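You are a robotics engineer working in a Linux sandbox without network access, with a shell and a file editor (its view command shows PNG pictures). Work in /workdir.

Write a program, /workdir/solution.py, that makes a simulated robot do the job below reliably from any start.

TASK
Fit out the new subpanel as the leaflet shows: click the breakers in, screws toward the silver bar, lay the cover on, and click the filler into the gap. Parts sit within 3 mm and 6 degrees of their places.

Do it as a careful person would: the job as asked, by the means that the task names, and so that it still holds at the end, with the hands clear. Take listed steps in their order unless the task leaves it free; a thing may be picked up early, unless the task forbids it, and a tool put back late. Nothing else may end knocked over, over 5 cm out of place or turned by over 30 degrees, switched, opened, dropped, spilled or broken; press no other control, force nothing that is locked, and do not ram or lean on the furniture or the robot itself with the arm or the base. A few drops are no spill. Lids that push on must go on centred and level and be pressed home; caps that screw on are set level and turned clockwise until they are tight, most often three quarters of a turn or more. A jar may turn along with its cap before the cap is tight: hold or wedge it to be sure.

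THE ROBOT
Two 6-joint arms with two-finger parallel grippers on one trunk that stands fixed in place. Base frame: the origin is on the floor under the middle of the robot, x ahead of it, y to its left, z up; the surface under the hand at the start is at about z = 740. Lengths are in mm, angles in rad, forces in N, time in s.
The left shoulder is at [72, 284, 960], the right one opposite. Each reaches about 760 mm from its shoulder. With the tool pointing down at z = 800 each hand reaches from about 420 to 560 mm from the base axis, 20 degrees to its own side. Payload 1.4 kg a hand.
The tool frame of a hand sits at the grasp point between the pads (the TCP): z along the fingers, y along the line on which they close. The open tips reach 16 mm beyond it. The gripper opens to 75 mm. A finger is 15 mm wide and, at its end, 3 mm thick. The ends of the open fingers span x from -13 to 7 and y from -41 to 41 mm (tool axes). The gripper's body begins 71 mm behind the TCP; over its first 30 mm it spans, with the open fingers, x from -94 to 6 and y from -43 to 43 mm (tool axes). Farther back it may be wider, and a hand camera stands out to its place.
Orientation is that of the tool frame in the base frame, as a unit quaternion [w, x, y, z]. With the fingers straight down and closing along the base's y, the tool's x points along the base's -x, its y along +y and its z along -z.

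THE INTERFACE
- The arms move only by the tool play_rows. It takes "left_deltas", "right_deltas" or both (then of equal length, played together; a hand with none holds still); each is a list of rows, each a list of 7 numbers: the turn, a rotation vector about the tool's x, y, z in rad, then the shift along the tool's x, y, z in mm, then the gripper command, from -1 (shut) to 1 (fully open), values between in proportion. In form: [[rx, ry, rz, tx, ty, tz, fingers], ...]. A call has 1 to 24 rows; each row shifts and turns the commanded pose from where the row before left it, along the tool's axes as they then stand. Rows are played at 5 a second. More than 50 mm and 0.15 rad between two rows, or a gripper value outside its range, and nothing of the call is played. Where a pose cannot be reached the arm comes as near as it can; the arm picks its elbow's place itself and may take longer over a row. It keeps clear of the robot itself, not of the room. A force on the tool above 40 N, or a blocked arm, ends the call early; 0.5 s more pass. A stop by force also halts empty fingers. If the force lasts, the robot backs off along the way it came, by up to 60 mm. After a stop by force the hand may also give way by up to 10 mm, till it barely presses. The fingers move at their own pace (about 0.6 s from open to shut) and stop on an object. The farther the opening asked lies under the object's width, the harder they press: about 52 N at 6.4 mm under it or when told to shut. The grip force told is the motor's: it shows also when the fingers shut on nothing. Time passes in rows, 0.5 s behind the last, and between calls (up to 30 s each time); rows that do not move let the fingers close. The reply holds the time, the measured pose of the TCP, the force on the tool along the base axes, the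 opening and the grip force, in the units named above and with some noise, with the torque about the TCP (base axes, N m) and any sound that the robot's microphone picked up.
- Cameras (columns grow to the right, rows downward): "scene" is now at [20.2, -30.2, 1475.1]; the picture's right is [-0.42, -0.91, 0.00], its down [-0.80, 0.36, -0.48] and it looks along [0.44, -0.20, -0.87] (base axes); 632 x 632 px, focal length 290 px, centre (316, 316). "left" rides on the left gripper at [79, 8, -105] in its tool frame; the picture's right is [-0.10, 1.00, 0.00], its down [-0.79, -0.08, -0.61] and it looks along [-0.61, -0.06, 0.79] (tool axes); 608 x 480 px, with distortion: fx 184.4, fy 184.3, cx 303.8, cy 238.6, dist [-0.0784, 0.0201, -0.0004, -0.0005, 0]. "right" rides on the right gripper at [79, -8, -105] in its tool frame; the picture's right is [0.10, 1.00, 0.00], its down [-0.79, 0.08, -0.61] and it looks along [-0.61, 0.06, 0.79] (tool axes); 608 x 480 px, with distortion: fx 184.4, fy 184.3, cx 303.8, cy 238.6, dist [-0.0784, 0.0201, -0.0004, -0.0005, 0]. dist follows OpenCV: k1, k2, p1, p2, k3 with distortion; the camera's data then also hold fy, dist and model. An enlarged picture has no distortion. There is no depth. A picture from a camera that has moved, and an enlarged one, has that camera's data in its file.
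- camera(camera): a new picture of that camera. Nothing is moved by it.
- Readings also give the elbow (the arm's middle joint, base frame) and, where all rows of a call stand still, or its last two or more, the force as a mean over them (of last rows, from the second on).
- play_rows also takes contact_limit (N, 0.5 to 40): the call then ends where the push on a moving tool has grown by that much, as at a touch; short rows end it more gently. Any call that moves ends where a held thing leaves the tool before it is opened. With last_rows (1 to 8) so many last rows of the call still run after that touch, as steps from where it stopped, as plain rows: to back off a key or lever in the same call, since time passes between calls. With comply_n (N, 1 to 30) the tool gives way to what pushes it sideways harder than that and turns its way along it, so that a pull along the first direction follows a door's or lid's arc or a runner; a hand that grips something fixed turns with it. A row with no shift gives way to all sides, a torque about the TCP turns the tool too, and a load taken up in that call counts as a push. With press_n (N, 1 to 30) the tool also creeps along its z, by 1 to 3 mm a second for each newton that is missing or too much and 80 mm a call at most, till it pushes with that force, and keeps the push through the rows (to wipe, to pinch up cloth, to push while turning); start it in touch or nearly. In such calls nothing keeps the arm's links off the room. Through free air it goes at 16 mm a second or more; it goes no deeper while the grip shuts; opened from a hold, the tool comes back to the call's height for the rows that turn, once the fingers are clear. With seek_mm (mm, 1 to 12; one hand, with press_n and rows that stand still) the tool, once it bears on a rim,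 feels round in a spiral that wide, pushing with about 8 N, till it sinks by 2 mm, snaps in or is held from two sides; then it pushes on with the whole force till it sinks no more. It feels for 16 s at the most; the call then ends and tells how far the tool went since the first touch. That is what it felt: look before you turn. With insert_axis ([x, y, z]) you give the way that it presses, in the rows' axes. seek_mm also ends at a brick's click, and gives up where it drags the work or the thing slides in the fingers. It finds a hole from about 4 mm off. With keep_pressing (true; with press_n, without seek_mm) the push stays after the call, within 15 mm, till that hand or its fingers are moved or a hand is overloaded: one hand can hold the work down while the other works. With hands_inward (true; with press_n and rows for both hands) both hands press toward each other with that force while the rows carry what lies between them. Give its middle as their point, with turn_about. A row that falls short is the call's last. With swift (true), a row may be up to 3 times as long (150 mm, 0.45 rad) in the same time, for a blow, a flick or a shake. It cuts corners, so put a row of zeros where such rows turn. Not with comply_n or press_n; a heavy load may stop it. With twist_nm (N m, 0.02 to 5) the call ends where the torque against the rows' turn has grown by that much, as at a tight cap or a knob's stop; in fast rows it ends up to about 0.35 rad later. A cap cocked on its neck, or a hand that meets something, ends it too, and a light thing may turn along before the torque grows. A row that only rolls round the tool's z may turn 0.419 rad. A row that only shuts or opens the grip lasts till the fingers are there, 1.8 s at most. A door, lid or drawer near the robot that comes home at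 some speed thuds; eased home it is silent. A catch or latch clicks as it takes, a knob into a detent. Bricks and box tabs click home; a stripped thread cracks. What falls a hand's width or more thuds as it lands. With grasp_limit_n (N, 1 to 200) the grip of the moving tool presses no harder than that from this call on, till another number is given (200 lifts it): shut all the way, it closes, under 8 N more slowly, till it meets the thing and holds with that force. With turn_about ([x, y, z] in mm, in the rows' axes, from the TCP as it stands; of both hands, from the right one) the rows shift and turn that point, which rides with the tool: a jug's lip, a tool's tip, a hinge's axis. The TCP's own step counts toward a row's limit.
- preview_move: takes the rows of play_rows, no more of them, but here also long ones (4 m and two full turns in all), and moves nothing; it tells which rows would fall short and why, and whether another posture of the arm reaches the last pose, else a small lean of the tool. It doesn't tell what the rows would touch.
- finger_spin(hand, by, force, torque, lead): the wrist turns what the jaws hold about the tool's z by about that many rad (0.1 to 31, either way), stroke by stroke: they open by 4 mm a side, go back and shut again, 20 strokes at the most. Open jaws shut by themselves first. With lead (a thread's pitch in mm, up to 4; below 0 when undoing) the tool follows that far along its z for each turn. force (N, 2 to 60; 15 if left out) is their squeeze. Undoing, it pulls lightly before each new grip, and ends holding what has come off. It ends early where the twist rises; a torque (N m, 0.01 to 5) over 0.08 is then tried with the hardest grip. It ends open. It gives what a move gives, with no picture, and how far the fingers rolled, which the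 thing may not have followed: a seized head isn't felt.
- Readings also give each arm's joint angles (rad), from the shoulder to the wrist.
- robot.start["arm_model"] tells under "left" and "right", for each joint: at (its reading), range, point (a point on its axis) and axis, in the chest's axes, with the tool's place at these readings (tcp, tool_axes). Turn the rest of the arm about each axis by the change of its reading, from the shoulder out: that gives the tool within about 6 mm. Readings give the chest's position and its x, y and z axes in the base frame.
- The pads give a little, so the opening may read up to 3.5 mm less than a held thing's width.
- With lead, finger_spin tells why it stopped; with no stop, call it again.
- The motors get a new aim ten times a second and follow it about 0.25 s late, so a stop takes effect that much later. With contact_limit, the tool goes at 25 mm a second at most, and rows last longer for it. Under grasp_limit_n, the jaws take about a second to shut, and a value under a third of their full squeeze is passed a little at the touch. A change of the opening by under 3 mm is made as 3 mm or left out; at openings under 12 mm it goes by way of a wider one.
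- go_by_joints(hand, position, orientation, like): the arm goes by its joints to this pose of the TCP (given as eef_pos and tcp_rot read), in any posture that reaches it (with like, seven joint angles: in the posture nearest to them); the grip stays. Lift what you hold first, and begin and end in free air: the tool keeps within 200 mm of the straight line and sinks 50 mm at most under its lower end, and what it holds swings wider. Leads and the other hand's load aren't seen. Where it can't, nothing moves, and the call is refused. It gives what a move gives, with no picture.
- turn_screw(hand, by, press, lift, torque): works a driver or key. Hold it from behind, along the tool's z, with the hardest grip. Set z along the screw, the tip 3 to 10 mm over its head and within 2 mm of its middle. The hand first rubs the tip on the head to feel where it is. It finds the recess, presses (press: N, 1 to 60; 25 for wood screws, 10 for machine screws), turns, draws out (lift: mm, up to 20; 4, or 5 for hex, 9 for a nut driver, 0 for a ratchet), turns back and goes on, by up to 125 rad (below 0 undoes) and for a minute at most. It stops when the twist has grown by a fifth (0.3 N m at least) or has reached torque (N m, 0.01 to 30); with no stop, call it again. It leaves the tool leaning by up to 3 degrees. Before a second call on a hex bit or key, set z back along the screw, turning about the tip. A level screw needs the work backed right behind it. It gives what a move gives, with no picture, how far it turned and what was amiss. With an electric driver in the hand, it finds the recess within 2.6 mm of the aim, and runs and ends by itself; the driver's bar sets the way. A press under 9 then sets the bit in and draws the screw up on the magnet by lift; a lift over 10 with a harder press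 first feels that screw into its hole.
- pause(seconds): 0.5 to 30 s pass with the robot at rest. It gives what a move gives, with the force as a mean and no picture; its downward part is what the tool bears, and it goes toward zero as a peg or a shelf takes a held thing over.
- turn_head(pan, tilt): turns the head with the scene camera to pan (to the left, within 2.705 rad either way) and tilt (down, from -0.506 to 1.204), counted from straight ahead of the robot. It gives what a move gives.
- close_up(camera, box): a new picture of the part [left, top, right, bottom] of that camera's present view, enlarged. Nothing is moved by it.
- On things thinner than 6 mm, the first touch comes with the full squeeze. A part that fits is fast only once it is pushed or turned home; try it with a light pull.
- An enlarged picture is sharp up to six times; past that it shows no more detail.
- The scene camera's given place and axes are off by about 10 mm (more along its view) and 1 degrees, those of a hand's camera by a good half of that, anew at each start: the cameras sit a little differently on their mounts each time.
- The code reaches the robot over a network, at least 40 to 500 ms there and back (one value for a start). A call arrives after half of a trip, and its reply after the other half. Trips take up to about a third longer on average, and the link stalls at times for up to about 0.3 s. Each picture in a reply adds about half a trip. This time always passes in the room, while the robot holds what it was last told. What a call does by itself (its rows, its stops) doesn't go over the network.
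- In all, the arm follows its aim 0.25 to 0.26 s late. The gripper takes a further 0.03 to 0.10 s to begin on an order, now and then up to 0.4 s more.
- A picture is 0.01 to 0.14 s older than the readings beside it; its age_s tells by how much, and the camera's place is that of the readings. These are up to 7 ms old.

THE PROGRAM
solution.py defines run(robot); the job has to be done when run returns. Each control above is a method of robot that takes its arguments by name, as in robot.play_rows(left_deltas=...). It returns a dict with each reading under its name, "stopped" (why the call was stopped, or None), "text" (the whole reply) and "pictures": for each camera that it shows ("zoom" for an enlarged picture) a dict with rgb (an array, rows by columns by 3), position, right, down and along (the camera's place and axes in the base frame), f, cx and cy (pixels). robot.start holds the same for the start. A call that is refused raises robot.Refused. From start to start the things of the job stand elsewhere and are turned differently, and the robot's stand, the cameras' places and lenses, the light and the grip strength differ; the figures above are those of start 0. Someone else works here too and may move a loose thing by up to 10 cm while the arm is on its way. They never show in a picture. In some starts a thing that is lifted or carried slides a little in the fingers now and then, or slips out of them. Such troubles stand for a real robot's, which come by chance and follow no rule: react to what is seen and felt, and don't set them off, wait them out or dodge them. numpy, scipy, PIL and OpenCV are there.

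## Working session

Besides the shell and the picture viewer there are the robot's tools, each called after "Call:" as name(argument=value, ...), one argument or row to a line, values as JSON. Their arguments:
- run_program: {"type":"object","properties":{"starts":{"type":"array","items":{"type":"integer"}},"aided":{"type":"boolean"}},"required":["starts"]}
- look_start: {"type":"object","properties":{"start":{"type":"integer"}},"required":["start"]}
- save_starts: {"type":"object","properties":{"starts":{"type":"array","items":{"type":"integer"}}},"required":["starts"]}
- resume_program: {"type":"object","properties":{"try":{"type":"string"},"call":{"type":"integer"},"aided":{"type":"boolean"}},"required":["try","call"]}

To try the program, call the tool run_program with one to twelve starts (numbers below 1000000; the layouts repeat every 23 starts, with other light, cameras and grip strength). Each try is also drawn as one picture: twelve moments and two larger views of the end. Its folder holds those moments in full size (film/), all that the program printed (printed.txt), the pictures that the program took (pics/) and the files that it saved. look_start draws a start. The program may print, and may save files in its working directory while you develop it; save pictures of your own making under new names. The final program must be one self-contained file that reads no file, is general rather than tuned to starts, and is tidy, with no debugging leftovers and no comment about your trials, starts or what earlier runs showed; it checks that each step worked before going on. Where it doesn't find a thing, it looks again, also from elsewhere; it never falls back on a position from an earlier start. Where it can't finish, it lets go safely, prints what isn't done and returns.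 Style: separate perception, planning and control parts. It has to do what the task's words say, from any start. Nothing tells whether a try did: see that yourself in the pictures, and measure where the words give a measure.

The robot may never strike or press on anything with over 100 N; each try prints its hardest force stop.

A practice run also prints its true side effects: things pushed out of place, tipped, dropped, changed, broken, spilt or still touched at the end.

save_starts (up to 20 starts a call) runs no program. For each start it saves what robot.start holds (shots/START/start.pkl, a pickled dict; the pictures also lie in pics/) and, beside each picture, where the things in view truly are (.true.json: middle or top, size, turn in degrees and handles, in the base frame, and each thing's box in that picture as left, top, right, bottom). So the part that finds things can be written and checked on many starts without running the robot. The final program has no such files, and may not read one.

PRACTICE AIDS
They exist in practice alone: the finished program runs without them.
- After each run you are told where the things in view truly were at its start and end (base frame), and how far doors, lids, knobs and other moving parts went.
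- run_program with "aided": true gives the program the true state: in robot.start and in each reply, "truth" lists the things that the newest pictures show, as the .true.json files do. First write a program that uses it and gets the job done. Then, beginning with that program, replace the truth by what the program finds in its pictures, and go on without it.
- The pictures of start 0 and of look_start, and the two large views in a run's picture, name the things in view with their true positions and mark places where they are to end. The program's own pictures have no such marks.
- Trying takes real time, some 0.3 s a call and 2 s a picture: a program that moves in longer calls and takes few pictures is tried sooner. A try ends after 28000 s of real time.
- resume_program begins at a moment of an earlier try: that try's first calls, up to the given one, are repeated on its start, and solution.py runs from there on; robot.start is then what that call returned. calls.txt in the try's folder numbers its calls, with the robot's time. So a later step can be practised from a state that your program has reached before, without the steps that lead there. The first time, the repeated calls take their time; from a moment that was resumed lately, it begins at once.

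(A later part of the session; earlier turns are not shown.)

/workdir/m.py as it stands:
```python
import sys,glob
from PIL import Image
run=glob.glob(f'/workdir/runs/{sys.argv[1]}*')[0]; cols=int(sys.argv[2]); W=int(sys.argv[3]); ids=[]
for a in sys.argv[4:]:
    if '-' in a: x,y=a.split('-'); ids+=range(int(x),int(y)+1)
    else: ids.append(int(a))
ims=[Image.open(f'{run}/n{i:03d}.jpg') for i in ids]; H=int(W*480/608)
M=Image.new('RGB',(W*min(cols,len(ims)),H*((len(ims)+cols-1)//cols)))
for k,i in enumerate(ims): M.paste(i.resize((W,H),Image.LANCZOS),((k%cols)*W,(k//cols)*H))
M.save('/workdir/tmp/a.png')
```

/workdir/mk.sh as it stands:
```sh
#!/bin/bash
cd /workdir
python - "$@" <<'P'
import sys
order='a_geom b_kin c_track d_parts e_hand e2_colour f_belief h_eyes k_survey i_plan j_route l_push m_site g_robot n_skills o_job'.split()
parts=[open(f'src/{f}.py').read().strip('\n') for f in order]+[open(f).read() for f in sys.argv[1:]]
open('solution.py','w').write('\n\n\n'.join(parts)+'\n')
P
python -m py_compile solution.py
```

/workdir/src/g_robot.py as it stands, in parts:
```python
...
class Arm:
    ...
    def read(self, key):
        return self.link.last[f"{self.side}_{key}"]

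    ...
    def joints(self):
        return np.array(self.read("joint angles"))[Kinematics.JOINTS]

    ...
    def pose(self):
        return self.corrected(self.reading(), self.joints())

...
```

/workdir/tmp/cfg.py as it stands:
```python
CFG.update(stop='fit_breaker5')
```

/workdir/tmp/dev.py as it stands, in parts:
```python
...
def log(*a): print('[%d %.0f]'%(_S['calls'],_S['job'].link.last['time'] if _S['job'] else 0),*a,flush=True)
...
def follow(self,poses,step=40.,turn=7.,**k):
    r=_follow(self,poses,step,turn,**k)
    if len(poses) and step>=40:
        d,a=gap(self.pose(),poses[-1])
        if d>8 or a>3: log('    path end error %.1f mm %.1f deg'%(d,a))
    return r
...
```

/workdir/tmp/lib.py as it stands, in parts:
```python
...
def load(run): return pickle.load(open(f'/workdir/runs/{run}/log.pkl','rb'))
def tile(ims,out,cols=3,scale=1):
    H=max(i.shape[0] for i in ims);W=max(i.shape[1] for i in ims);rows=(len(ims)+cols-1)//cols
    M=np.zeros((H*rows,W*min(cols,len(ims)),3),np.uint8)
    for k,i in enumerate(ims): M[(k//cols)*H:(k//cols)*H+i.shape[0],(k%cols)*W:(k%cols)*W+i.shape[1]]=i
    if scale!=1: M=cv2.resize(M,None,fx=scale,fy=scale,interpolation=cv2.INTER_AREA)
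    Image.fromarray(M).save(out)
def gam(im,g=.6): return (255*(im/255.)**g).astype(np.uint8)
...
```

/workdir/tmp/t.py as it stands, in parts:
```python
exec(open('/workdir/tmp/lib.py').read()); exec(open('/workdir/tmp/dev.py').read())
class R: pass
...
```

```bash
cd /workdir; head -110 runs/018_start10/printed.txt | cut -c1-190
```

```text
[0 0] STEP prepare real 0
[12 12]     look head panel #0 sc 0.77 least 0.69 merit 0.76 moved [-0.  -0.   0.1] 1.0deg  
[12 12]     look head cover #0 sc 0.66 least 0.64 merit 0.65 moved [ 0.5  0.2 -4.1] 0.1deg  
[12 12]     look head fifteen #0 sc 0.83 least 0.75 merit 0.83 moved [ 0.2 -0.3 -0.8] 0.3deg sure 0.37 
[12 12]     look head fifteen #0 sc 0.79 least 0.76 merit 0.79 moved [ 0.6 -0.6 -0.2] 0.1deg sure 0.46 
[12 12]     look head fifteen #0 sc 0.79 least 0.76 merit 0.79 moved [ 1.5 -1.5 -0.4] 0.2deg sure 0.36 
[12 12]     look head double #0 sc 0.78 least 0.73 merit 0.78 moved [ 0.1 -1.   0.2] 0.1deg sure 0.27 
[12 12]     look head twenty #0 sc 0.79 least 0.75 merit 0.79 moved [ 0.4 -0.8  0.5] 0.1deg sure 0.39 
[12 12]     look head twenty #0 sc 0.76 least 0.72 merit 0.76 moved [ 0.6 -0.6 -0.1] 0.1deg sure 0.13 
[12 12]     look head ground fault #0 sc 0.77 least 0.74 merit 0.77 moved [ 0.7 -0.6  0. ] 0.2deg sure 0.36 
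[12 12]     look head twenty #0 sc 0.70 least 0.62 merit 0.70 moved [ 1.1 -0.8 -0. ] 0.2deg sure 0.28 
[12 12]     look head filler #0 sc 0.76 least 0.67 merit 0.76 moved [-0.  0. -0.] 0.2deg  
[12 12]   survey [('lea', [829, -294]), ('pan', [425, -253]), ('cov', [733, 193]), ('fil', [568, -420]), ('dou', [467, 293]), ('twe', [288, 133]), ('fif', [429, -656]), ('gro', [511, 28]), (
[14 38]     path end error 125.7 mm 16.9 deg
[17 42]   mount left True [ 0.5 -3.8 -1.8] 0.5
[18 42]     look left panel #1 sc 0.78 least 0.73 merit 0.76 moved [-16.5  -7.9   3.5] 3.8deg  
[21 46]     look left panel #2 sc 0.79 least 0.77 merit 0.79 moved [-1.9 -0.5 -1.3] 0.2deg  
[23 48]     look left panel #3 sc 0.79 least 0.78 merit 0.77 moved [2.2 1.2 0.2] 0.4deg  
[27 60]   mount right True [-9.4 -1.3  0.6] 0.8
[28 60]     look right panel #4 sc 0.82 least 0.79 merit 0.81 moved [-2.6  6.5  1.7] 1.2deg  
[30 64]     look right panel #5 sc 0.82 least 0.80 merit 0.82 moved [-0.7 -1.5 -0.7] 0.4deg  
[32 67]     look right panel #6 sc 0.82 least 0.79 merit 0.81 moved [0.2 1.3 0.2] 0.5deg  
[32 67] STEP move_panel real 49
[32 67] STEP fit_breaker1.5 real 49
[32 67]   pick left double N+45/204 [468.3 294.2 765.2]
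[35 80]     look left double #7 sc 0.82 least 0.78 merit 0.80 moved [-14.9   1.   -5. ] 1.8deg sure 0.63 col t7.7 f2.6 g5.8 d0.6 
[39 85]     look left double #8 sc 0.66 least 0.58 merit 0.65 moved [-2.   0.4 -0.2] 0.6deg sure 0.93 col t7.7 f3.5 g5.6 d0.3 
[45 93]     opening 0 -> 41.6 [1.2, -0.2, -0.8]
[47 94]     inhand #9 sc 0.64 least 0.59 merit 0.64 moved [ 0.  -0.   0.3] 0.8deg off nominal [0.2 0.1 0.3] [-0.1  0.4 -0.7] 
[47 94]   set_down left [360.   46.8 777.5] up
[51 104]     inhand #10 sc 0.71 least 0.64 merit 0.71 moved [-0.1 -0.2 -0.2] 0.4deg off nominal [ 0.1 -0.  -0. ] [-0.3  0.7 -0.8] 
[53 108]     feel left 0.0 [-1.4, 1.7, 7.4]
[54 111]     opening 58 -> 57.6 [0.2, 0.4, -0.5]
[56 113]     look left double #11 sc 0.74 least 0.65 merit 0.74 moved [1.3 1.3 1.6] 0.7deg sure 1.12 col t7.0 f3.0 g5.8 d2.0 
[56 113]   pick right double N+0/148 [360.9  37.  777.5]
[61 126]     look right double #12 sc 0.81 least 0.77 merit 0.80 moved [0.7 1.  2.7] 1.5deg sure 1.46 col t7.0 f3.5 g6.0 d2.7 
[64 130]     look right double #13 sc 0.77 least 0.75 merit 0.76 moved [-0.3  0.9  0.2] 0.6deg sure 1.81 col t7.4 f2.9 g6.1 d1.9 
[72 140]     opening 0 -> 41.4 [0.2, 0.7, 0.2]
[74 142]     inhand #14 sc 0.77 least 0.73 merit 0.77 moved [0.6 2.1 0.3] 0.7deg off nominal [2.  0.2 0.3] [0.1 0.7 0. ] 
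[74 142]   install right double N+0/148
[77 150]     look right panel #15 sc 0.76 least 0.74 merit 0.76 moved [-1.5 -0.1 -0.7] 0.4deg  
[78 150]     inhand #16 sc 0.66 least 0.61 merit 0.66 moved [-0.  -0.  -0.1] 0.2deg off nominal [2.  0.2 0.2] [0.2 0.7 0.1] 
[82 158]     feel left 1.6 [-0.2, 0.4, -0.5]
[84 159]     look right panel #17 sc 0.70 least 0.69 merit 0.69 moved [-0.4  1.2 -0.5] 0.8deg  
[84 159]     inhand #18 sc 0.67 least 0.58 merit 0.67 moved [ 0.   0.1 -0. ] 0.3deg off nominal [2.  0.1 0.2] [-0.1  0.7  0.1] 
[84 159]     rel [-0.4 -1.4 42.2] [ 0.3 -0.1 -0.2]
[88 166]     feel left 1.3 [-0.2, -0.7, -2.2]
[90 167]     look right panel #19 sc 0.67 least 0.63 merit 0.67 moved [-1.   0.6  0.1] 0.3deg  
[90 167]     inhand #20 sc 0.68 least 0.59 merit 0.68 moved [-0. -0.  0.] 0.1deg off nominal [2.  0.1 0.2] [-0.   0.7  0. ] 
[90 167]     rel [ 1.3 -1.1 15.4] [-0.1 -0.1 -0. ]
[94 173]     feel left 1.2 [2.0, 0.2, 1.3]
[94 173]     lowered [-0.6 -0.2  1.2] [0.  0.  0.1] F [2.0, 0.2, 1.3]
[99 178]    ! right None ['heard: snap'] [0.9, -3.9, 22.3] 41.6
[100 180]     pressed True [-2.1 -1.4  0.1] [0.1 0.3 0.1] F [-1.3, -1.0, -4.0]
[101 182]     opening 58 -> 57.6 [2.6, 0.2, -0.5]
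[102 184] STEP fit_breaker3 real 115
[102 184]   pick right twenty N+45/171 [ 457.2 -464.7  752.6]
[104 189]     look right twenty #21 sc 0.59 least 0.53 merit 0.57 moved [-5.1 -3.3 -1.2] 1.6deg sure 0.75 col t0.9 f6.9 g6.2 d7.8 
[107 192]     look right twenty #22 sc 0.66 least 0.63 merit 0.66 moved [-0.9  0.7 -0.4] 0.4deg sure 1.20 col t0.5 f6.9 g5.9 d7.7 
[110 197]     opening 0 -> 41.2 [-2.7, 1.6, 1.6]
[112 199]     inhand #23 sc 0.64 least 0.62 merit 0.64 moved [-0.1 -0.3 -0.3] 0.5deg off nominal [-0.4  0.3 -0.1] [ 0.4  0.2 -0. ] 
[112 199]   set_down right [ 270.  -628.2  777.5] up
[115 207]     inhand #24 sc 0.70 least 0.62 merit 0.70 moved [-0.  -0.   0.1] 0.3deg off nominal [-0.4  0.3 -0. ] [0.3 0.2 0.2] 
[117 211]     feel left 1.1 [-3.8, 4.0, 9.8]
[118 212]     opening 58 -> 58.3 [0.4, -0.3, 5.1]
[120 214]     look right twenty #25 sc 0.75 least 0.69 merit 0.74 moved [1.2 0.5 3.6] 2.1deg sure 1.35 col t3.4 f5.0 g6.7 d5.2 
[120 214]   pick right twenty N+0/139 [ 265.2 -634.   777.5]
[122 219]     look right twenty #26 sc 0.69 least 0.65 merit 0.68 moved [-0.2 -4.3  1.4] 0.4deg sure 1.86 col t1.4 f6.4 g6.7 d7.1 
[125 222]     look right twenty #27 sc 0.69 least 0.64 merit 0.69 moved [-0.6  0.1  0.6] 0.2deg sure 2.43 col t1.7 f6.3 g6.9 d7.1 
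[132 232]     opening 0 -> 41.2 [-1.2, 0.8, 0.1]
[134 233]     inhand #28 sc 0.72 least 0.66 merit 0.72 moved [-0.2 -0.4  1.2] 0.3deg off nominal [-0.5  0.1  1.2] [-0.3  0.2  0.2] 
[134 233]   install right twenty N+0/139
[137 241]     look right panel #29 sc 0.78 least 0.75 merit 0.77 moved [-0.2  0.  -2.1] 0.7deg  
[138 241]     inhand #30 sc 0.64 least 0.51 merit 0.64 moved [ 0.  -0.  -0.1] 0.2deg off nominal [-0.4  0.2  1.1] [-0.1  0.1  0.1] 
[142 249]     feel left 0.8 [0.4, -0.1, 0.7]
[143 249]     look right panel #31 sc 0.67 least 0.65 merit 0.66 moved [-1.2  0.3  0.3] 0.2deg  
[143 249]     inhand #32 sc 0.57 least 0.48 merit 0.57 moved [ 0.1 -0.  -0. ] 0.3deg off nominal [-0.4  0.2  1.1] [0.1 0.2 0.3] 
[143 249]     rel [ 4.6  0.5 42.6] [0.3 0.2 0.2]
[147 256]     feel left -0.7 [0.9, -1.1, -0.6]
[149 257]     look right panel #33 sc 0.70 least 0.67 merit 0.70 moved [-0.3  0.2 -0.8] 0.3deg  
[149 257]     inhand #34 sc 0.66 least 0.56 merit 0.66 moved [-0.   0.   0.1] 0.4deg off nominal [-0.5  0.1  1.2] [-0.1  0.5  0.3] 
[149 257]     rel [ 3.9 -0.3 16.7] [-0.2 -0.1 -0. ]
[152 262]     feel left 2.2 [-0.6, 0.8, -1.7]
[152 262]     lowered [ 1.3 -0.   2.2] [ 0.   0.1 -0. ] F [-0.6, 0.8, -1.7]
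[156 266]    ! right None ['heard: snap'] [-0.6, -0.9, 15.5] 41.4
[157 268]     pressed True [-0.5 -0.4 -0.1] [0.2 0.3 0.1] F [-2.3, 0.1, -0.1]
[158 270]     opening 58 -> 58.3 [2.1, 0.6, 0.1]
[159 271] STEP fit_breaker4 real 177
[159 271]   pick right fifteen N+45/171 [ 567.5 -589.6  752.6]
[161 276]     look right fifteen #35 sc 0.76 least 0.74 merit 0.76 moved [-3.9  0.5 -1.4] 0.9deg sure 0.82 col t5.7 f0.6 g4.6 d4.3 
[164 280]     look right fifteen #36 sc 0.71 least 0.59 merit 0.70 moved [-2.2 -1.   0.2] 0.3deg sure 1.26 col t4.5 f2.2 g4.0 d5.7 
[170 288]     opening 0 -> 41.2 [0.5, 0.4, 0.6]
[172 290]     inhand #37 sc 0.68 least 0.52 merit 0.68 moved [ 0.8 -0.5 -0.7] 0.9deg off nominal [ 0.2 -0.  -1.1] [0.2 0.1 0.8] 
[172 290]   set_down right [ 270.  -628.2  777.5] up
[176 300]     inhand #38 sc 0.79 least 0.56 merit 0.78 moved [ 0.  -0.2 -0.4] 0.7deg off nominal [ 0.4  0.3 -1.5] [0.9 0.1 1.1] 
[178 305]     feel left 1.9 [2.8, -0.3, -0.3]
[179 306]     opening 58 -> 58.3 [-0.6, -0.2, -0.3]
[181 308]     look right fifteen #39 sc 0.78 least 0.74 merit 0.77 moved [0.9 1.6 2.7] 1.3deg sure 1.30 col t7.2 f2.3 g6.2 d5.3 
[181 308]   pick right fifteen N+0/139 [ 266.  -631.3  777.5]
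[183 312]     look right fifteen #40 sc 0.83 least 0.81 merit 0.83 moved [-0.5 -4.3  1.6] 0.5deg sure 1.75 col t6.6 f1.9 g6.0 d4.9 
[186 316]     look right fifteen #41 sc 0.79 least 0.77 merit 0.79 moved [-0.5 -0.8  0.5] 0.1deg sure 2.29 col t7.0 f1.8 g6.1 d4.7 
[191 323]     opening 0 -> 41.2 [-1.9, 1.8, -0.1]
[193 324]     inhand #42 sc 0.80 least 0.74 merit 0.80 moved [ 0.  -0.1  0.2] 0.2deg off nominal [-0.1  0.1  0.2] [-0.1  0.2 -0. ] 
[193 324]   install right fifteen N+0/139
[196 332]     look right panel #43 sc 0.74 least 0.71 merit 0.73 moved [ 0.1  0.2 -2. ] 0.6deg  
[197 332]     inhand #44 sc 0.75 least 0.72 merit 0.75 moved [ 0.  -0.  -0.2] 0.1deg off nominal [-0.1  0.2  0. ] [0.  0.1 0. ] 
[201 340]     feel left -0.3 [1.6, -0.3, 0.6]
[203 342]     look right panel #45 sc 0.66 least 0.65 merit 0.65 moved [-1.1  1.4  0.5] 0.3deg  
[203 342]     inhand #46 sc 0.77 least 0.72 merit 0.77 moved [ 0.2  0.1 -0.3] 0.5deg off nominal [ 0.2  0.  -0.3] [-0.3 -0.3  0.1] 
[203 342]     rel [ 5.2 -0.6 40.5] [-0.5  0.4 -0.2]
```

View /workdir/runs/018_start10/film.png

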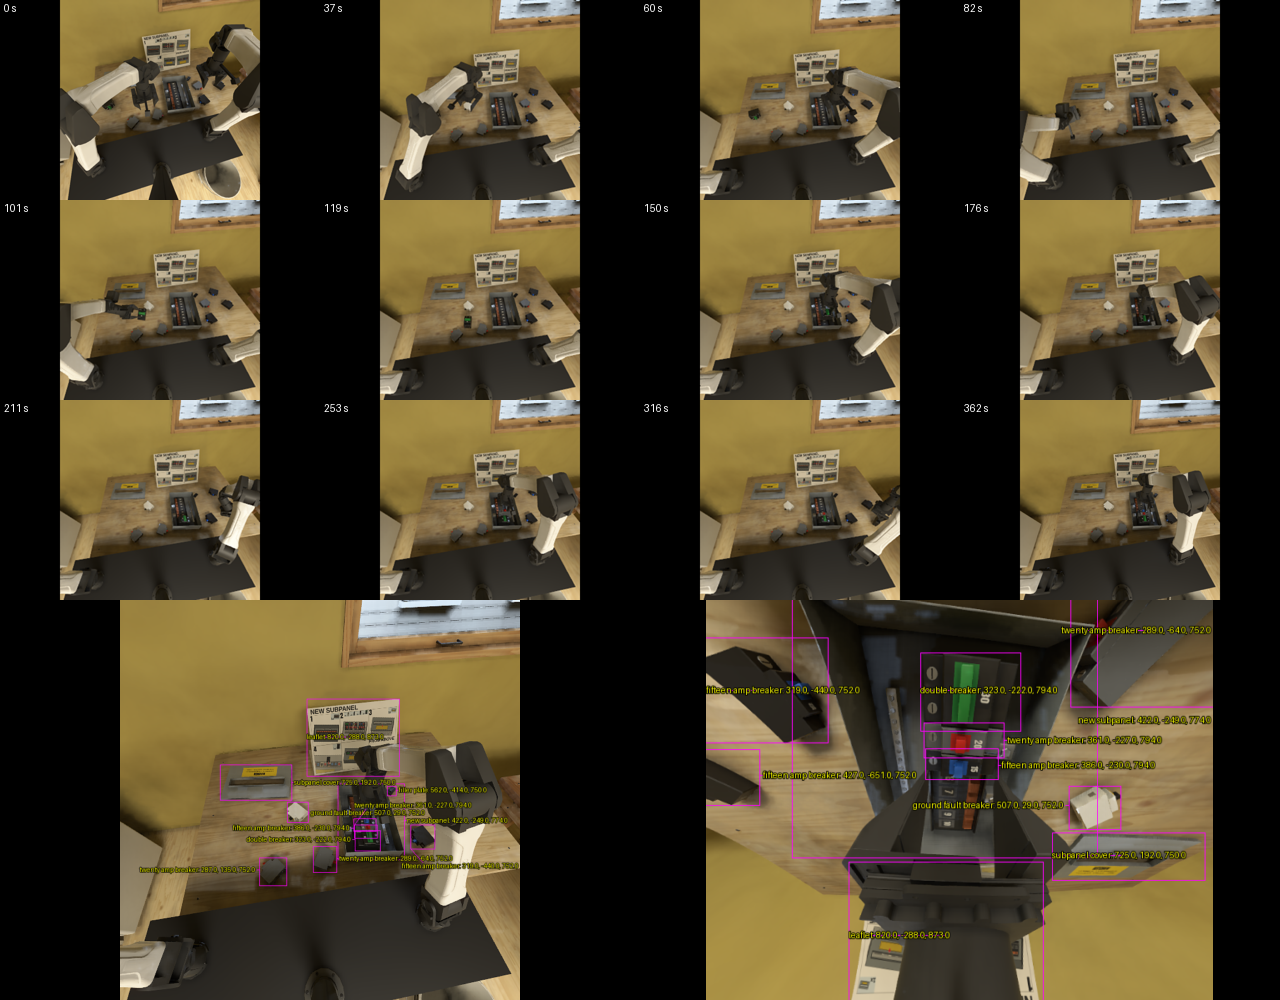

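```bash
cd /workdir; python - <<'E'
p='tmp/dev.py'; s=open(p).read()
s=s.replace("""if d>8 or a>3: log('    path end error %.1f mm %.1f deg'%(d,a))""","""if d>8 or a>3: log('    path end error %.1f mm %.1f deg'%(d,a),self.side,poses[0][:3,3],poses[-1][:3,3],self.pose()[:3,3],len(poses),self.joints().round(2).tolist(),[l for l in self.link.last['text'].split('\\n') if not l.startswith(('left','right','chest','head','time'))])""")
open(p,'w').write(s)
E
echo "CFG.update(resume='018_start10/ck_fit_breaker5.pkl')" > tmp/cfg.py; ./mk.sh tmp/dev.py tmp/cfg.py; sed -n 10,18p runs/018_start10/calls.txt
```

```text
10 15.2 s close_up
11 15.8 s close_up
12 16.4 s close_up
13 36.7 s play_rows
14 37.8 s play_rows
15 40.8 s play_rows
16 41.9 s play_rows
17 42.4 s close_up
18 43.0 s close_up
```

Call:
resume_program(
  try="018_start10",
  call=217,
  aided=true,
)

```text
start 10: the program ran to its end; ended at 1254 s after 536 calls; force stops 0; side effects: none; picture: runs/019_start10/film.png
truly, at the start (base frame, mm): new subpanel middle [422.0, -249.0, 774.0], turned -7.0 degrees; subpanel cover middle [725.0, 192.0, 750.0], turned 83.0 degrees; double breaker middle [463.0, 292.0, 765.0], turned -141.0 degrees; twenty amp breaker middle [287.0, 135.0, 752.0], turned 68.0 degrees; fifteen amp breaker middle [566.0, -585.0, 752.0], turned 175.0 degrees; ground fault breaker middle [507.0, 29.0, 752.0], turned 157.0 degrees; twenty amp breaker middle [289.0, -64.0, 752.0], turned -92.0 degrees; fifteen amp breaker middle [319.0, -440.0, 752.0], turned 132.0 degrees; fifteen amp breaker middle [427.0, -651.0, 752.0], turned -33.0 degrees; twenty amp breaker middle [456.0, -462.0, 752.0], turned -132.0 degrees; filler plate middle [562.0, -414.0, 750.0],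 turned 39.0 degrees
truly, at the end (base frame, mm): new subpanel middle [422.0, -249.0, 774.0], turned -7.0 degrees; subpanel cover middle [423.0, -248.0, 810.0], turned -7.0 degrees; double breaker middle [323.0, -222.0, 794.0], turned -7.0 degrees; twenty amp breaker middle [437.0, -236.0, 794.0], turned -7.0 degrees; fifteen amp breaker middle [386.0, -230.0, 794.0], turned -7.0 degrees; ground fault breaker middle [411.0, -233.0, 794.0], turned -7.0 degrees; twenty amp breaker middle [537.0, -248.0, 794.0], turned -7.0 degrees; fifteen amp breaker middle [512.0, -245.0, 794.0], turned -7.0 degrees; fifteen amp breaker middle [487.0, -242.0, 794.0], turned -7.0 degrees; twenty amp breaker middle [361.0, -227.0, 794.0], turned -7.0 degrees; filler plate middle [462.0, -238.0, 821.0], turned -7.0 degrees
2 sc 0.78 least 0.77 merit 0.78 moved [ 0.3  0.3 -0.2] 0.1deg  
[689 1162]     inhand #103 sc 0.63 least 0.60 merit 0.63 moved [ 0.1 -0.1 -0. ] 0.1deg off nominal [-0.6  0.1 -0.1] [0.1 0.  0. ] 
[689 1162]     rel [-1.  -0.4 35. ] [ 0.   0.1 -0.3]
[693 1168]     feel left 0.8 [0.4, 1.5, -4.4]
[695 1169]     look right panel #104 sc 0.77 least 0.75 merit 0.76 moved [ 0.1 -0.2 -0.4] 0.2deg  
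[695 1169]     inhand #105 sc 0.63 least 0.60 merit 0.63 moved [-0.   0.1 -0. ] 0.1deg off nominal [-0.7  0.  -0.1] [0. 0. 0.] 
[695 1169]     rel [-0.5  0.6 16.3] [0.1 0.3 0.1]
[699 1176]     feel left -1.8 [-0.3, -0.8, 2.0]
[699 1176]     lowered [ 0.5  0.2 -1.9] [ 0.2  0.2 -0. ] F [-0.3, -0.8, 2.0]
[700 1179]     opening 64 -> 64.0 [3.8, 1.1, 0.9]
[701 1180] STEP fit_filler real 747
[701 1180]   pick right filler N+12/88 [ 562.2 -418.9  750. ]
[703 1184]     look right filler #106 sc 0.72 least 0.54 merit 0.71 moved [-1.7  2.7 -1.2] 0.9deg  
[707 1189]     look right filler #107 sc 0.65 least 0.46 merit 0.65 moved [-0.5 -0.8 -0.2] 0.4deg  
[715 1199]     opening 0 -> 10.6 [0.9, -0.5, 0.2]
[717 1201]     inhand #108 sc 0.64 least 0.47 merit 0.63 moved [-0.2  0.1 -0.2] 2.5deg off nominal [-0.7  0.1 -0. ] [ 0.3  2.4 -0.1] 
[717 1201]   install right filler N+12/88
[720 1207]     look right panel #109 sc 0.69 least 0.65 merit 0.68 moved [ 3.7  1.1 -3.5] 0.4deg  
[721 1207]     inhand #110 sc 0.62 least 0.50 merit 0.61 moved [-0.  -0.8  1.6] 4.8deg off nominal [-0.3 -0.1  1.6] [-0.2  7.2 -0.1] 
[725 1215]     feel left 0.8 [-0.4, -0.3, 2.3]
[727 1216]     look right panel #111 sc 0.56 least 0.51 merit 0.56 moved [ 0.6  0.9 -0. ] 0.3deg  
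[727 1216]     inhand #112 sc 0.61 least 0.50 merit 0.59 moved [ 0.1  1.4 -0.9] 4.8deg off nominal [-1.  -0.   0.6] [-0.2  2.4  0. ] 
[727 1216]     rel [-0.3  1.6 20.9] [4.4 0.2 0.2]
[731 1222]     feel left 1.4 [0.1, 1.2, 1.9]
[733 1223]     look right panel #113 sc 0.56 least 0.52 merit 0.56 moved [0.3 0.2 0.3] 0.1deg  
[733 1223]     inhand #114 sc 0.68 least 0.54 merit 0.68 moved [-0.1 -0.2 -0.2] 0.7deg off nominal [-0.8  0.1  0.4] [ 0.3  2.1 -0.2] 
[733 1223]     rel [-1.1 -0.4  9.2] [ 0.2 -0.7 -0.2]
[737 1229]     feel left 2.1 [0.0, 0.3, 0.2]
[737 1229]     lowered [0.4 0.7 2.1] [0.1 0.2 0.1] F [0.0, 0.3, 0.2]
[747 1240]    ! right None ['heard: snap'] [-3.5, -0.5, 26.7] 10.6
[748 1242]     pressed True [-0.4  0.7 -2.4] [0.2 0.2 0.3] F [-7.0, -0.5, 4.9]
[749 1245]     opening 22 -> 21.7 [0.3, 0.2, 0.3]
[753 1254] FINISHED real 810
```

```bash
cd /workdir; grep -v "look \|inhand\|opening\|feel" runs/019_start10/printed.txt | cut -c1-290; grep FAILED runs/019_start10/printed.txt
```

```text
[217 362] STEP fit_breaker5 real 180
[217 362]   pick left ground fault N+45/171 [508.4  28.6 752.6]
[233 388]   set_down left [450.    1.8 777.5] up
[242 405]   pick right ground fault N-12/118 [451.5  -6.4 777.5]
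[259 435]   install right ground fault N-12/118
[270 453]     rel [ 5.9 -1.8 40.6] [-0.5 -0.  -0.1]
[276 461]     rel [ 2.9  0.1 15.5] [-0.  -0.4  0.1]
[279 467]     lowered [0.4 0.2 1. ] [-0.   0.3 -0.2] F [-3.9, -1.4, -0.4]
[284 472]    ! right None ['heard: snap'] [-2.8, -0.8, 17.0] 41.4
[285 474]     pressed True [-1.2  0.1 -0.2] [-0.   0.6 -0.1] F [-4.2, 0.1, -2.9]
[287 477] STEP fit_breaker6 real 259
[287 477]   pick left twenty N+58/129 [284.9 134.4 752.6]
[300 499]   set_down left [450.    1.8 777.5] up
[310 518]   pick right twenty N+0/139 [459.7  -5.6 777.5]
[327 554]   install right twenty N+0/139
[337 571]     rel [ 4.3 -0.  42. ] [-0.2  0.  -0.2]
[342 577]     rel [ 2.7 -0.8 16.1] [ 0.  -0.6 -0.2]
[346 584]     lowered [ 0.1 -0.   0.7] [-0.   0.1 -0.3] F [-3.4, -0.7, -0.4]
[351 589]    ! right None ['heard: snap'] [0.4, -0.9, 10.2] 41.2
[352 590]     pressed True [-0.4  0.1 -1.1] [-0.   0.2 -0.2] F [-7.5, -1.4, 2.2]
[354 594] STEP fit_breaker8 real 326
[354 594]   pick right fifteen H/254 [ 424.8 -655.4  752.6]
[370 621]   set_down right [ 270.  -628.2  752.6] lie
[378 637]   pick right fifteen N+45/171 [ 269.3 -628.8  752.6]
[389 654]   set_down right [ 270.  -628.2  777.5] up
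[399 675]   pick right fifteen N+0/139 [ 265.1 -633.2  777.5]
[413 694]   install right fifteen N+0/139
[424 712]     rel [ 1.2 -1.6 40.2] [-0.2  0.  -0.2]
[430 720]     rel [-0.3  0.2 15.6] [ 0.1 -0.1 -0.2]
[433 725]     lowered [0.1 0.1 0.2] [0.1 0.  0.1] F [1.6, -0.4, -0.6]
[439 732]    ! right None ['heard: snap'] [-1.5, -0.5, 12.5] 41.2
[440 733]     pressed True [-0.2 -0.  -2. ] [0.1 0.  0.1] F [3.9, 0.5, 4.5]
[442 737] STEP fit_breaker9 real 421
[442 737]   pick right fifteen H/254 [ 316.9 -443.1  752.6]
[454 757]   set_down right [ 270.  -628.2  752.6] lie
[461 771]   pick right fifteen N+45/171 [ 268.5 -628.5  752.6]
[474 791]   set_down right [ 270.  -628.2  777.5] up
[482 808]   pick right fifteen N-12/118 [ 266.5 -631.4  777.5]
[496 827]   install right fifteen N-12/118
[505 843]     rel [ 3.6 -0.  42.4] [ 0.1 -0.2  0.3]
[511 850]     rel [ 2.   0.3 15.6] [ 0.1 -0.6 -0. ]
[513 854]     lowered [0.3 0.6 2.1] [-0.2  0.1  0.2] F [-0.4, 0.1, -0.8]
[518 860]    ! right None ['heard: snap'] [1.9, 0.3, 11.3] 41.2
[519 861]     pressed True [-1.  -0.7 -1.5] [-0.2  0.4 -0.1] F [-8.7, -0.7, 1.0]
[521 866] STEP fit_breaker10 real 516
[521 866]   pick right twenty H/133 [286.8 -65.9 752.6]
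[536 895]   set_down right [ 270.  -628.2  752.6] lie
[547 926]   pick right twenty N+45/171 [ 269.1 -629.4  752.6]
[559 946]   set_down right [ 270.  -628.2  777.5] up
[567 963]   pick right twenty N-12/118 [ 264.7 -632.9  777.5]
[581 982]   install right twenty N-12/118
[590 998]     rel [ 5.5  1.  43.9] [0.3 0.1 0.4]
[595 1004]     rel [ 2.4 -0.4 16.5] [ 0.2 -0.3  0.2]
[598 1010]     lowered [0.2 0.7 0.6] [ 0.1 -0.1 -0.1] F [0.6, -0.2, 0.3]
[606 1018]    ! right None ['heard: snap'] [-1.4, -0.5, 19.2] 41.2
[607 1020]     pressed True [-0.9  0.5 -2.2] [-0.   0.4  0.1] F [-8.3, -1.0, 4.7]
[609 1025] STEP lay_cover real 641
[609 1025]   push left cover [729.1 192.5 750.6] -> [639.8 203.4 750.6] at [ 2.7 20.  13.7]
[628 1061]   pushed to [649.4 198.5 750.6] 85
[628 1061]   push left cover [649.4 198.5 750.6] -> [559.8 207.  750.6] at [ 2.7 25.3 13.1]
[642 1085]   pushed to [575.  206.9 750.6] 83
[642 1085]   pick left cover N+0/150 [575.  206.9 750.6]
[656 1103]   set_down left [360.   46.8 750.6] up
[664 1118]   pick right cover N+0/150 [360.8  44.3 750.6]
[679 1147]   install right cover N+0/150
[689 1162]     rel [-1.  -0.4 35. ] [ 0.   0.1 -0.3]
[695 1169]     rel [-0.5  0.6 16.3] [0.1 0.3 0.1]
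[699 1176]     lowered [ 0.5  0.2 -1.9] [ 0.2  0.2 -0. ] F [-0.3, -0.8, 2.0]
[701 1180] STEP fit_filler real 747
[701 1180]   pick right filler N+12/88 [ 562.2 -418.9  750. ]
[717 1201]   install right filler N+12/88
[727 1216]     rel [-0.3  1.6 20.9] [4.4 0.2 0.2]
[733 1223]     rel [-1.1 -0.4  9.2] [ 0.2 -0.7 -0.2]
[737 1229]     lowered [0.4 0.7 2.1] [0.1 0.2 0.1] F [0.0, 0.3, 0.2]
[747 1240]    ! right None ['heard: snap'] [-3.5, -0.5, 26.7] 10.6
[748 1242]     pressed True [-0.4  0.7 -2.4] [0.2 0.2 0.3] F [-7.0, -0.5, 4.9]
[753 1254] FINISHED real 810
```

View /workdir/runs/019_start10/film.png

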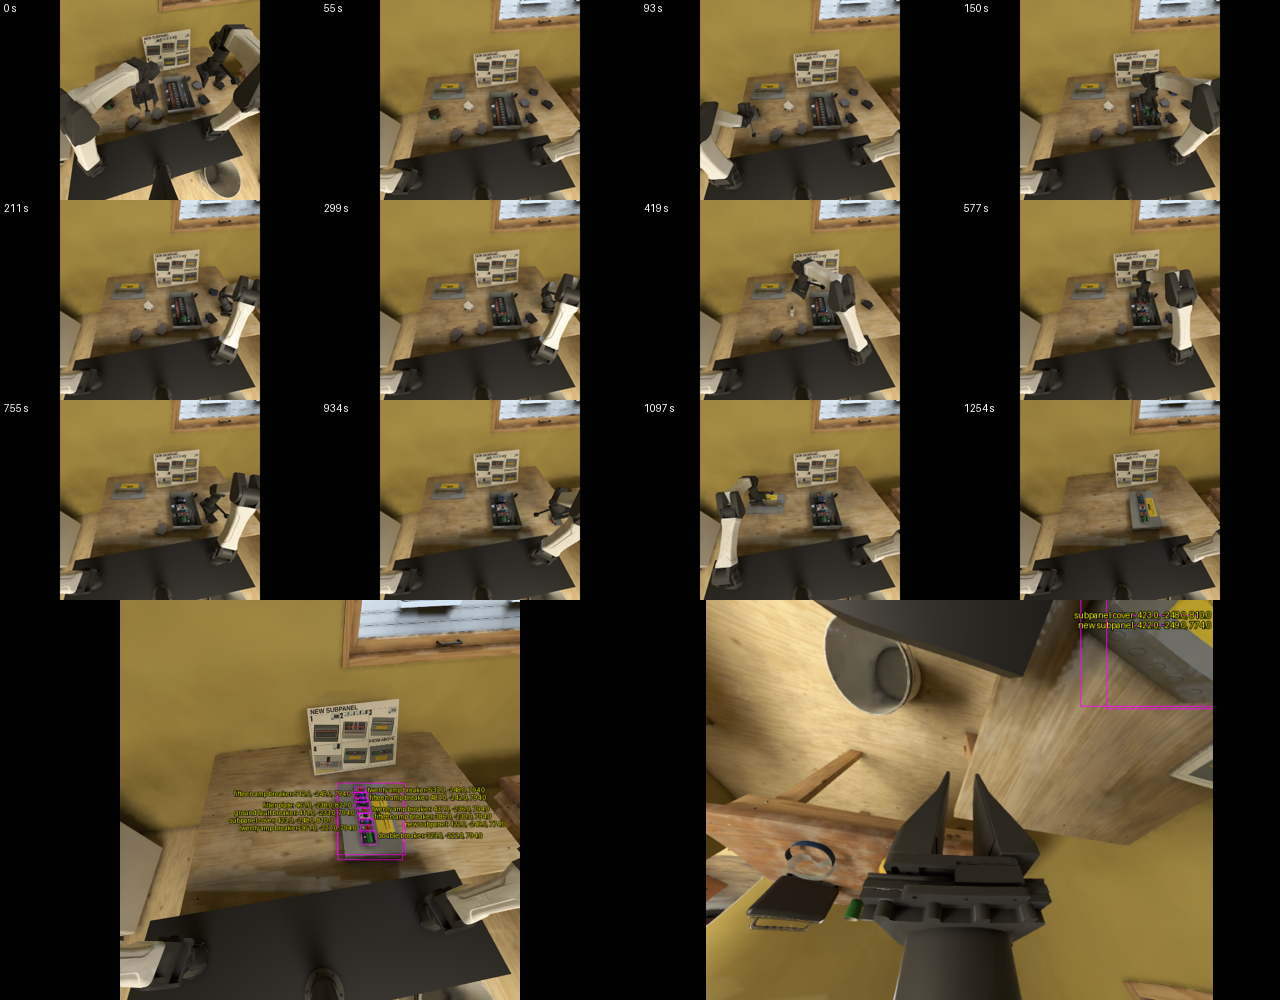

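```bash
cd /workdir; python m.py 019_start10 3 520 103 104 105 107 108 110 112 113 114; sed -n '/STEP lay_cover/,$p' runs/019_start10/printed.txt | cut -c1-170 | head -70
```

```text
[609 1025] STEP lay_cover real 641
[609 1025]   push left cover [729.1 192.5 750.6] -> [639.8 203.4 750.6] at [ 2.7 20.  13.7]
[615 1042]     look left cover #86 sc 0.61 least 0.58 merit 0.59 moved [-6.1  0.3 -4.2] 0.9deg  
[617 1044]     look left cover #87 sc 0.61 least 0.52 merit 0.61 moved [ 0.2 -1.2  0.2] 0.4deg  
[623 1053]     feel left 2.1 [-3.4, 1.0, 2.0]
[628 1061]     look left cover #88 sc 0.55 least 0.49 merit 0.54 moved [16.5 -3.8 -0.7] 1.1deg  
[628 1061]   pushed to [649.4 198.5 750.6] 85
[628 1061]   push left cover [649.4 198.5 750.6] -> [559.8 207.  750.6] at [ 2.7 25.3 13.1]
[631 1068]     look left cover #89 sc 0.68 least 0.66 merit 0.67 moved [ 1.8  1.4 -1.8] 1.1deg  
[633 1070]     look left cover #90 sc 0.67 least 0.64 merit 0.66 moved [-0.3  0.2 -0.2] 0.5deg  
[638 1078]     feel left 0.2 [-0.5, -0.3, 1.3]
[642 1085]     look left cover #91 sc 0.65 least 0.62 merit 0.64 moved [15.9 -1.8 -0.2] 1.2deg  
[642 1085]   pushed to [575.  206.9 750.6] 83
[642 1085]   pick left cover N+0/150 [575.  206.9 750.6]
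[645 1090]     look left cover #92 sc 0.71 least 0.69 merit 0.70 moved [ 1.3  0.3 -1.6] 0.7deg  
[649 1094]     look left cover #93 sc 0.65 least 0.63 merit 0.65 moved [-0.3 -0.1  0.4] 0.5deg  
[654 1101]     opening 0 -> 48.3 [5.9, -0.2, 2.5]
[656 1103]     inhand #94 sc 0.65 least 0.62 merit 0.64 moved [-0.2 -0.2  0.1] 1.1deg off nominal [-0.2 -0.3  0.1] [-1.1  0.1 -0.3] 
[656 1103]   set_down left [360.   46.8 750.6] up
[659 1111]     inhand #95 sc 0.60 least 0.58 merit 0.60 moved [-0.2  0.1 -0.2] 0.1deg off nominal [-0.4 -0.4 -0.1] [-1.1  0.1 -0.2] 
[661 1115]     feel left 0.7 [-1.1, 1.0, 1.7]
[662 1117]     opening 64 -> 64.0 [2.8, -0.7, 0.9]
[664 1118]     look left cover #96 sc 0.60 least 0.58 merit 0.60 moved [-0.1 -0.9  0.7] 0.8deg  
[664 1118]   pick right cover N+0/150 [360.8  44.3 750.6]
[668 1133]     look right cover #97 sc 0.63 least 0.60 merit 0.62 moved [0.  6.1 0.6] 1.0deg  
[671 1137]     look right cover #98 sc 0.56 least 0.55 merit 0.56 moved [ 0.2 -0.5  0.4] 0.5deg  
[677 1145]     opening 0 -> 48.3 [-4.5, -3.0, 1.1]
[679 1147]     inhand #99 sc 0.61 least 0.58 merit 0.61 moved [-0.7 -0.  -0.1] 0.1deg off nominal [-0.7 -0.  -0.1] [-0.  -0.   0.1] 
[679 1147]   install right cover N+0/150
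[682 1154]     look right panel #100 sc 0.77 least 0.72 merit 0.77 moved [-1.5  0.3 -1.7] 0.2deg  
[683 1154]     inhand #101 sc 0.63 least 0.60 merit 0.63 moved [-0.  -0.   0.1] 0.1deg off nominal [-0.7  0.  -0. ] [0.1 0.1 0.1] 
[687 1161]     feel left 0.5 [-3.0, -0.8, -5.0]
[689 1162]     look right panel #102 sc 0.78 least 0.77 merit 0.78 moved [ 0.3  0.3 -0.2] 0.1deg  
[689 1162]     inhand #103 sc 0.63 least 0.60 merit 0.63 moved [ 0.1 -0.1 -0. ] 0.1deg off nominal [-0.6  0.1 -0.1] [0.1 0.  0. ] 
[689 1162]     rel [-1.  -0.4 35. ] [ 0.   0.1 -0.3]
[693 1168]     feel left 0.8 [0.4, 1.5, -4.4]
[695 1169]     look right panel #104 sc 0.77 least 0.75 merit 0.76 moved [ 0.1 -0.2 -0.4] 0.2deg  
[695 1169]     inhand #105 sc 0.63 least 0.60 merit 0.63 moved [-0.   0.1 -0. ] 0.1deg off nominal [-0.7  0.  -0.1] [0. 0. 0.] 
[695 1169]     rel [-0.5  0.6 16.3] [0.1 0.3 0.1]
[699 1176]     feel left -1.8 [-0.3, -0.8, 2.0]
[699 1176]     lowered [ 0.5  0.2 -1.9] [ 0.2  0.2 -0. ] F [-0.3, -0.8, 2.0]
[700 1179]     opening 64 -> 64.0 [3.8, 1.1, 0.9]
[701 1180] STEP fit_filler real 747
[701 1180]   pick right filler N+12/88 [ 562.2 -418.9  750. ]
[703 1184]     look right filler #106 sc 0.72 least 0.54 merit 0.71 moved [-1.7  2.7 -1.2] 0.9deg  
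[707 1189]     look right filler #107 sc 0.65 least 0.46 merit 0.65 moved [-0.5 -0.8 -0.2] 0.4deg  
[715 1199]     opening 0 -> 10.6 [0.9, -0.5, 0.2]
[717 1201]     inhand #108 sc 0.64 least 0.47 merit 0.63 moved [-0.2  0.1 -0.2] 2.5deg off nominal [-0.7  0.1 -0. ] [ 0.3  2.4 -0.1] 
[717 1201]   install right filler N+12/88
[720 1207]     look right panel #109 sc 0.69 least 0.65 merit 0.68 moved [ 3.7  1.1 -3.5] 0.4deg  
[721 1207]     inhand #110 sc 0.62 least 0.50 merit 0.61 moved [-0.  -0.8  1.6] 4.8deg off nominal [-0.3 -0.1  1.6] [-0.2  7.2 -0.1] 
[725 1215]     feel left 0.8 [-0.4, -0.3, 2.3]
[727 1216]     look right panel #111 sc 0.56 least 0.51 merit 0.56 moved [ 0.6  0.9 -0. ] 0.3deg  
[727 1216]     inhand #112 sc 0.61 least 0.50 merit 0.59 moved [ 0.1  1.4 -0.9] 4.8deg off nominal [-1.  -0.   0.6] [-0.2  2.4  0. ] 
[727 1216]     rel [-0.3  1.6 20.9] [4.4 0.2 0.2]
[731 1222]     feel left 1.4 [0.1, 1.2, 1.9]
[733 1223]     look right panel #113 sc 0.56 least 0.52 merit 0.56 moved [0.3 0.2 0.3] 0.1deg  
[733 1223]     inhand #114 sc 0.68 least 0.54 merit 0.68 moved [-0.1 -0.2 -0.2] 0.7deg off nominal [-0.8  0.1  0.4] [ 0.3  2.1 -0.2] 
[733 1223]     rel [-1.1 -0.4  9.2] [ 0.2 -0.7 -0.2]
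[737 1229]     feel left 2.1 [0.0, 0.3, 0.2]
[737 1229]     lowered [0.4 0.7 2.1] [0.1 0.2 0.1] F [0.0, 0.3, 0.2]
[747 1240]    ! right None ['heard: snap'] [-3.5, -0.5, 26.7] 10.6
[748 1242]     pressed True [-0.4  0.7 -2.4] [0.2 0.2 0.3] F [-7.0, -0.5, 4.9]
[749 1245]     opening 22 -> 21.7 [0.3, 0.2, 0.3]
[753 1254] FINISHED real 810
```

View /workdir/tmp/a.png

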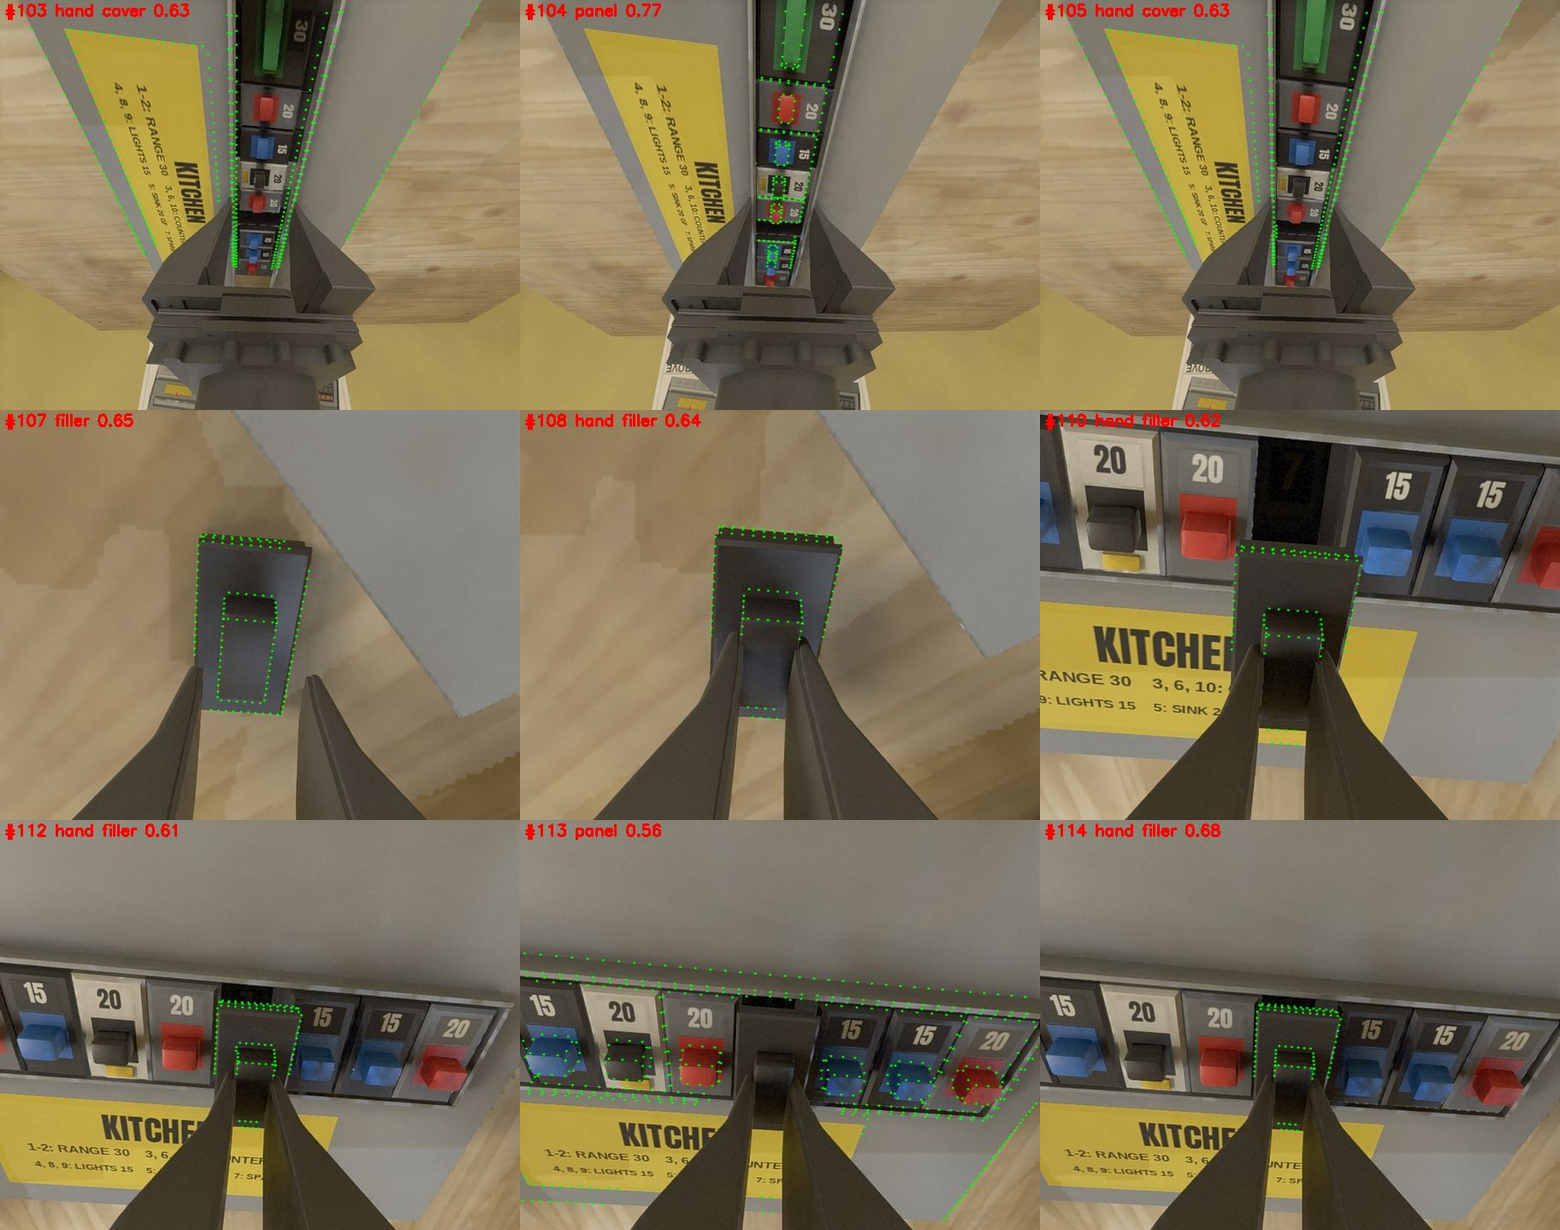

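```bash
cd /workdir; ls runs/019_start10/pics | grep png | tail -24 | tr '\n' ' '; python - <<'E'
import json,glob
d=json.load(open(sorted(glob.glob('/workdir/shots/10/pics/*scene*.true.json'))[0]))
L=d if isinstance(d,list) else d.get('things',d)
for t in L:
    if 'filler' in t['name'] or 'cover' in t['name'] or 'panel' in t['name']: print(t)
E
f=$(ls runs/019_start10/pics/*.json | tail -1); cat $f | head -c 900; python - <<'E'
exec(open('/workdir/tmp/lib.py').read())
fs=sorted(glob.glob('/workdir/runs/019_start10/pics/*.png'))
ims=[gam(np.array(Image.open(f).convert('RGB')),.45) for f in fs[-7:-4]]
print(fs[-7:-4])
tile([cv2.resize(i[120:400,200:420],None,fx=2.6,fy=2.6,interpolation=cv2.INTER_CUBIC) for i in ims],'/workdir/tmp/a.png',3)
E
```

```text
673_zoom.png 684_zoom.png 687_zoom.png 689_zoom.png 698_zoom.png 701_zoom.png 705_zoom.png 713_zoom.png 716_zoom.png 721_zoom.png 725_zoom.png 728_zoom.png 736_zoom.png 739_zoom.png 740_zoom.png 747_zoom.png 753_zoom.png 761_zoom.png 765_zoom.png 775_zoom.png 778_zoom.png 779_zoom.png 785_zoom.png 792_zoom.png {'name': 'new subpanel', 'centre': [422.0, -249.0, 774.0], 'size': [304.0, 200.0, 69.0], 'yaw': -7.0, 'tilt': 0, 'foot_top_z': [740.0, 809.0], 'box': [322, 238, 428, 360]}
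{'name': 'subpanel cover', 'centre': [725.0, 192.0, 750.0], 'size': [314.0, 210.0, 21.0], 'yaw': 83.0, 'tilt': 0, 'foot_top_z': [740.0, 761.0], 'box': [139, 225, 241, 276]}
{'name': 'filler plate', 'centre': [562.0, -414.0, 750.0], 'size': [25.0, 50.0, 20.0], 'yaw': 39.0, 'tilt': 0, 'foot_top_z': [740.0, 760.0], 'box': [399, 241, 414, 257]}
{"position": [462.7, -143.4, 945.9], "right": [0.9996, -0.0244, 0.0111], "down": [-0.0249, -0.6881, 0.7252], "along": [-0.0101, -0.7252, -0.6885], "f": 467.4, "cx": 284.1, "cy": 379.7, "age_s": 0.081}['/workdir/runs/019_start10/pics/761_zoom.png', '/workdir/runs/019_start10/pics/765_zoom.png', '/workdir/runs/019_start10/pics/775_zoom.png']
```

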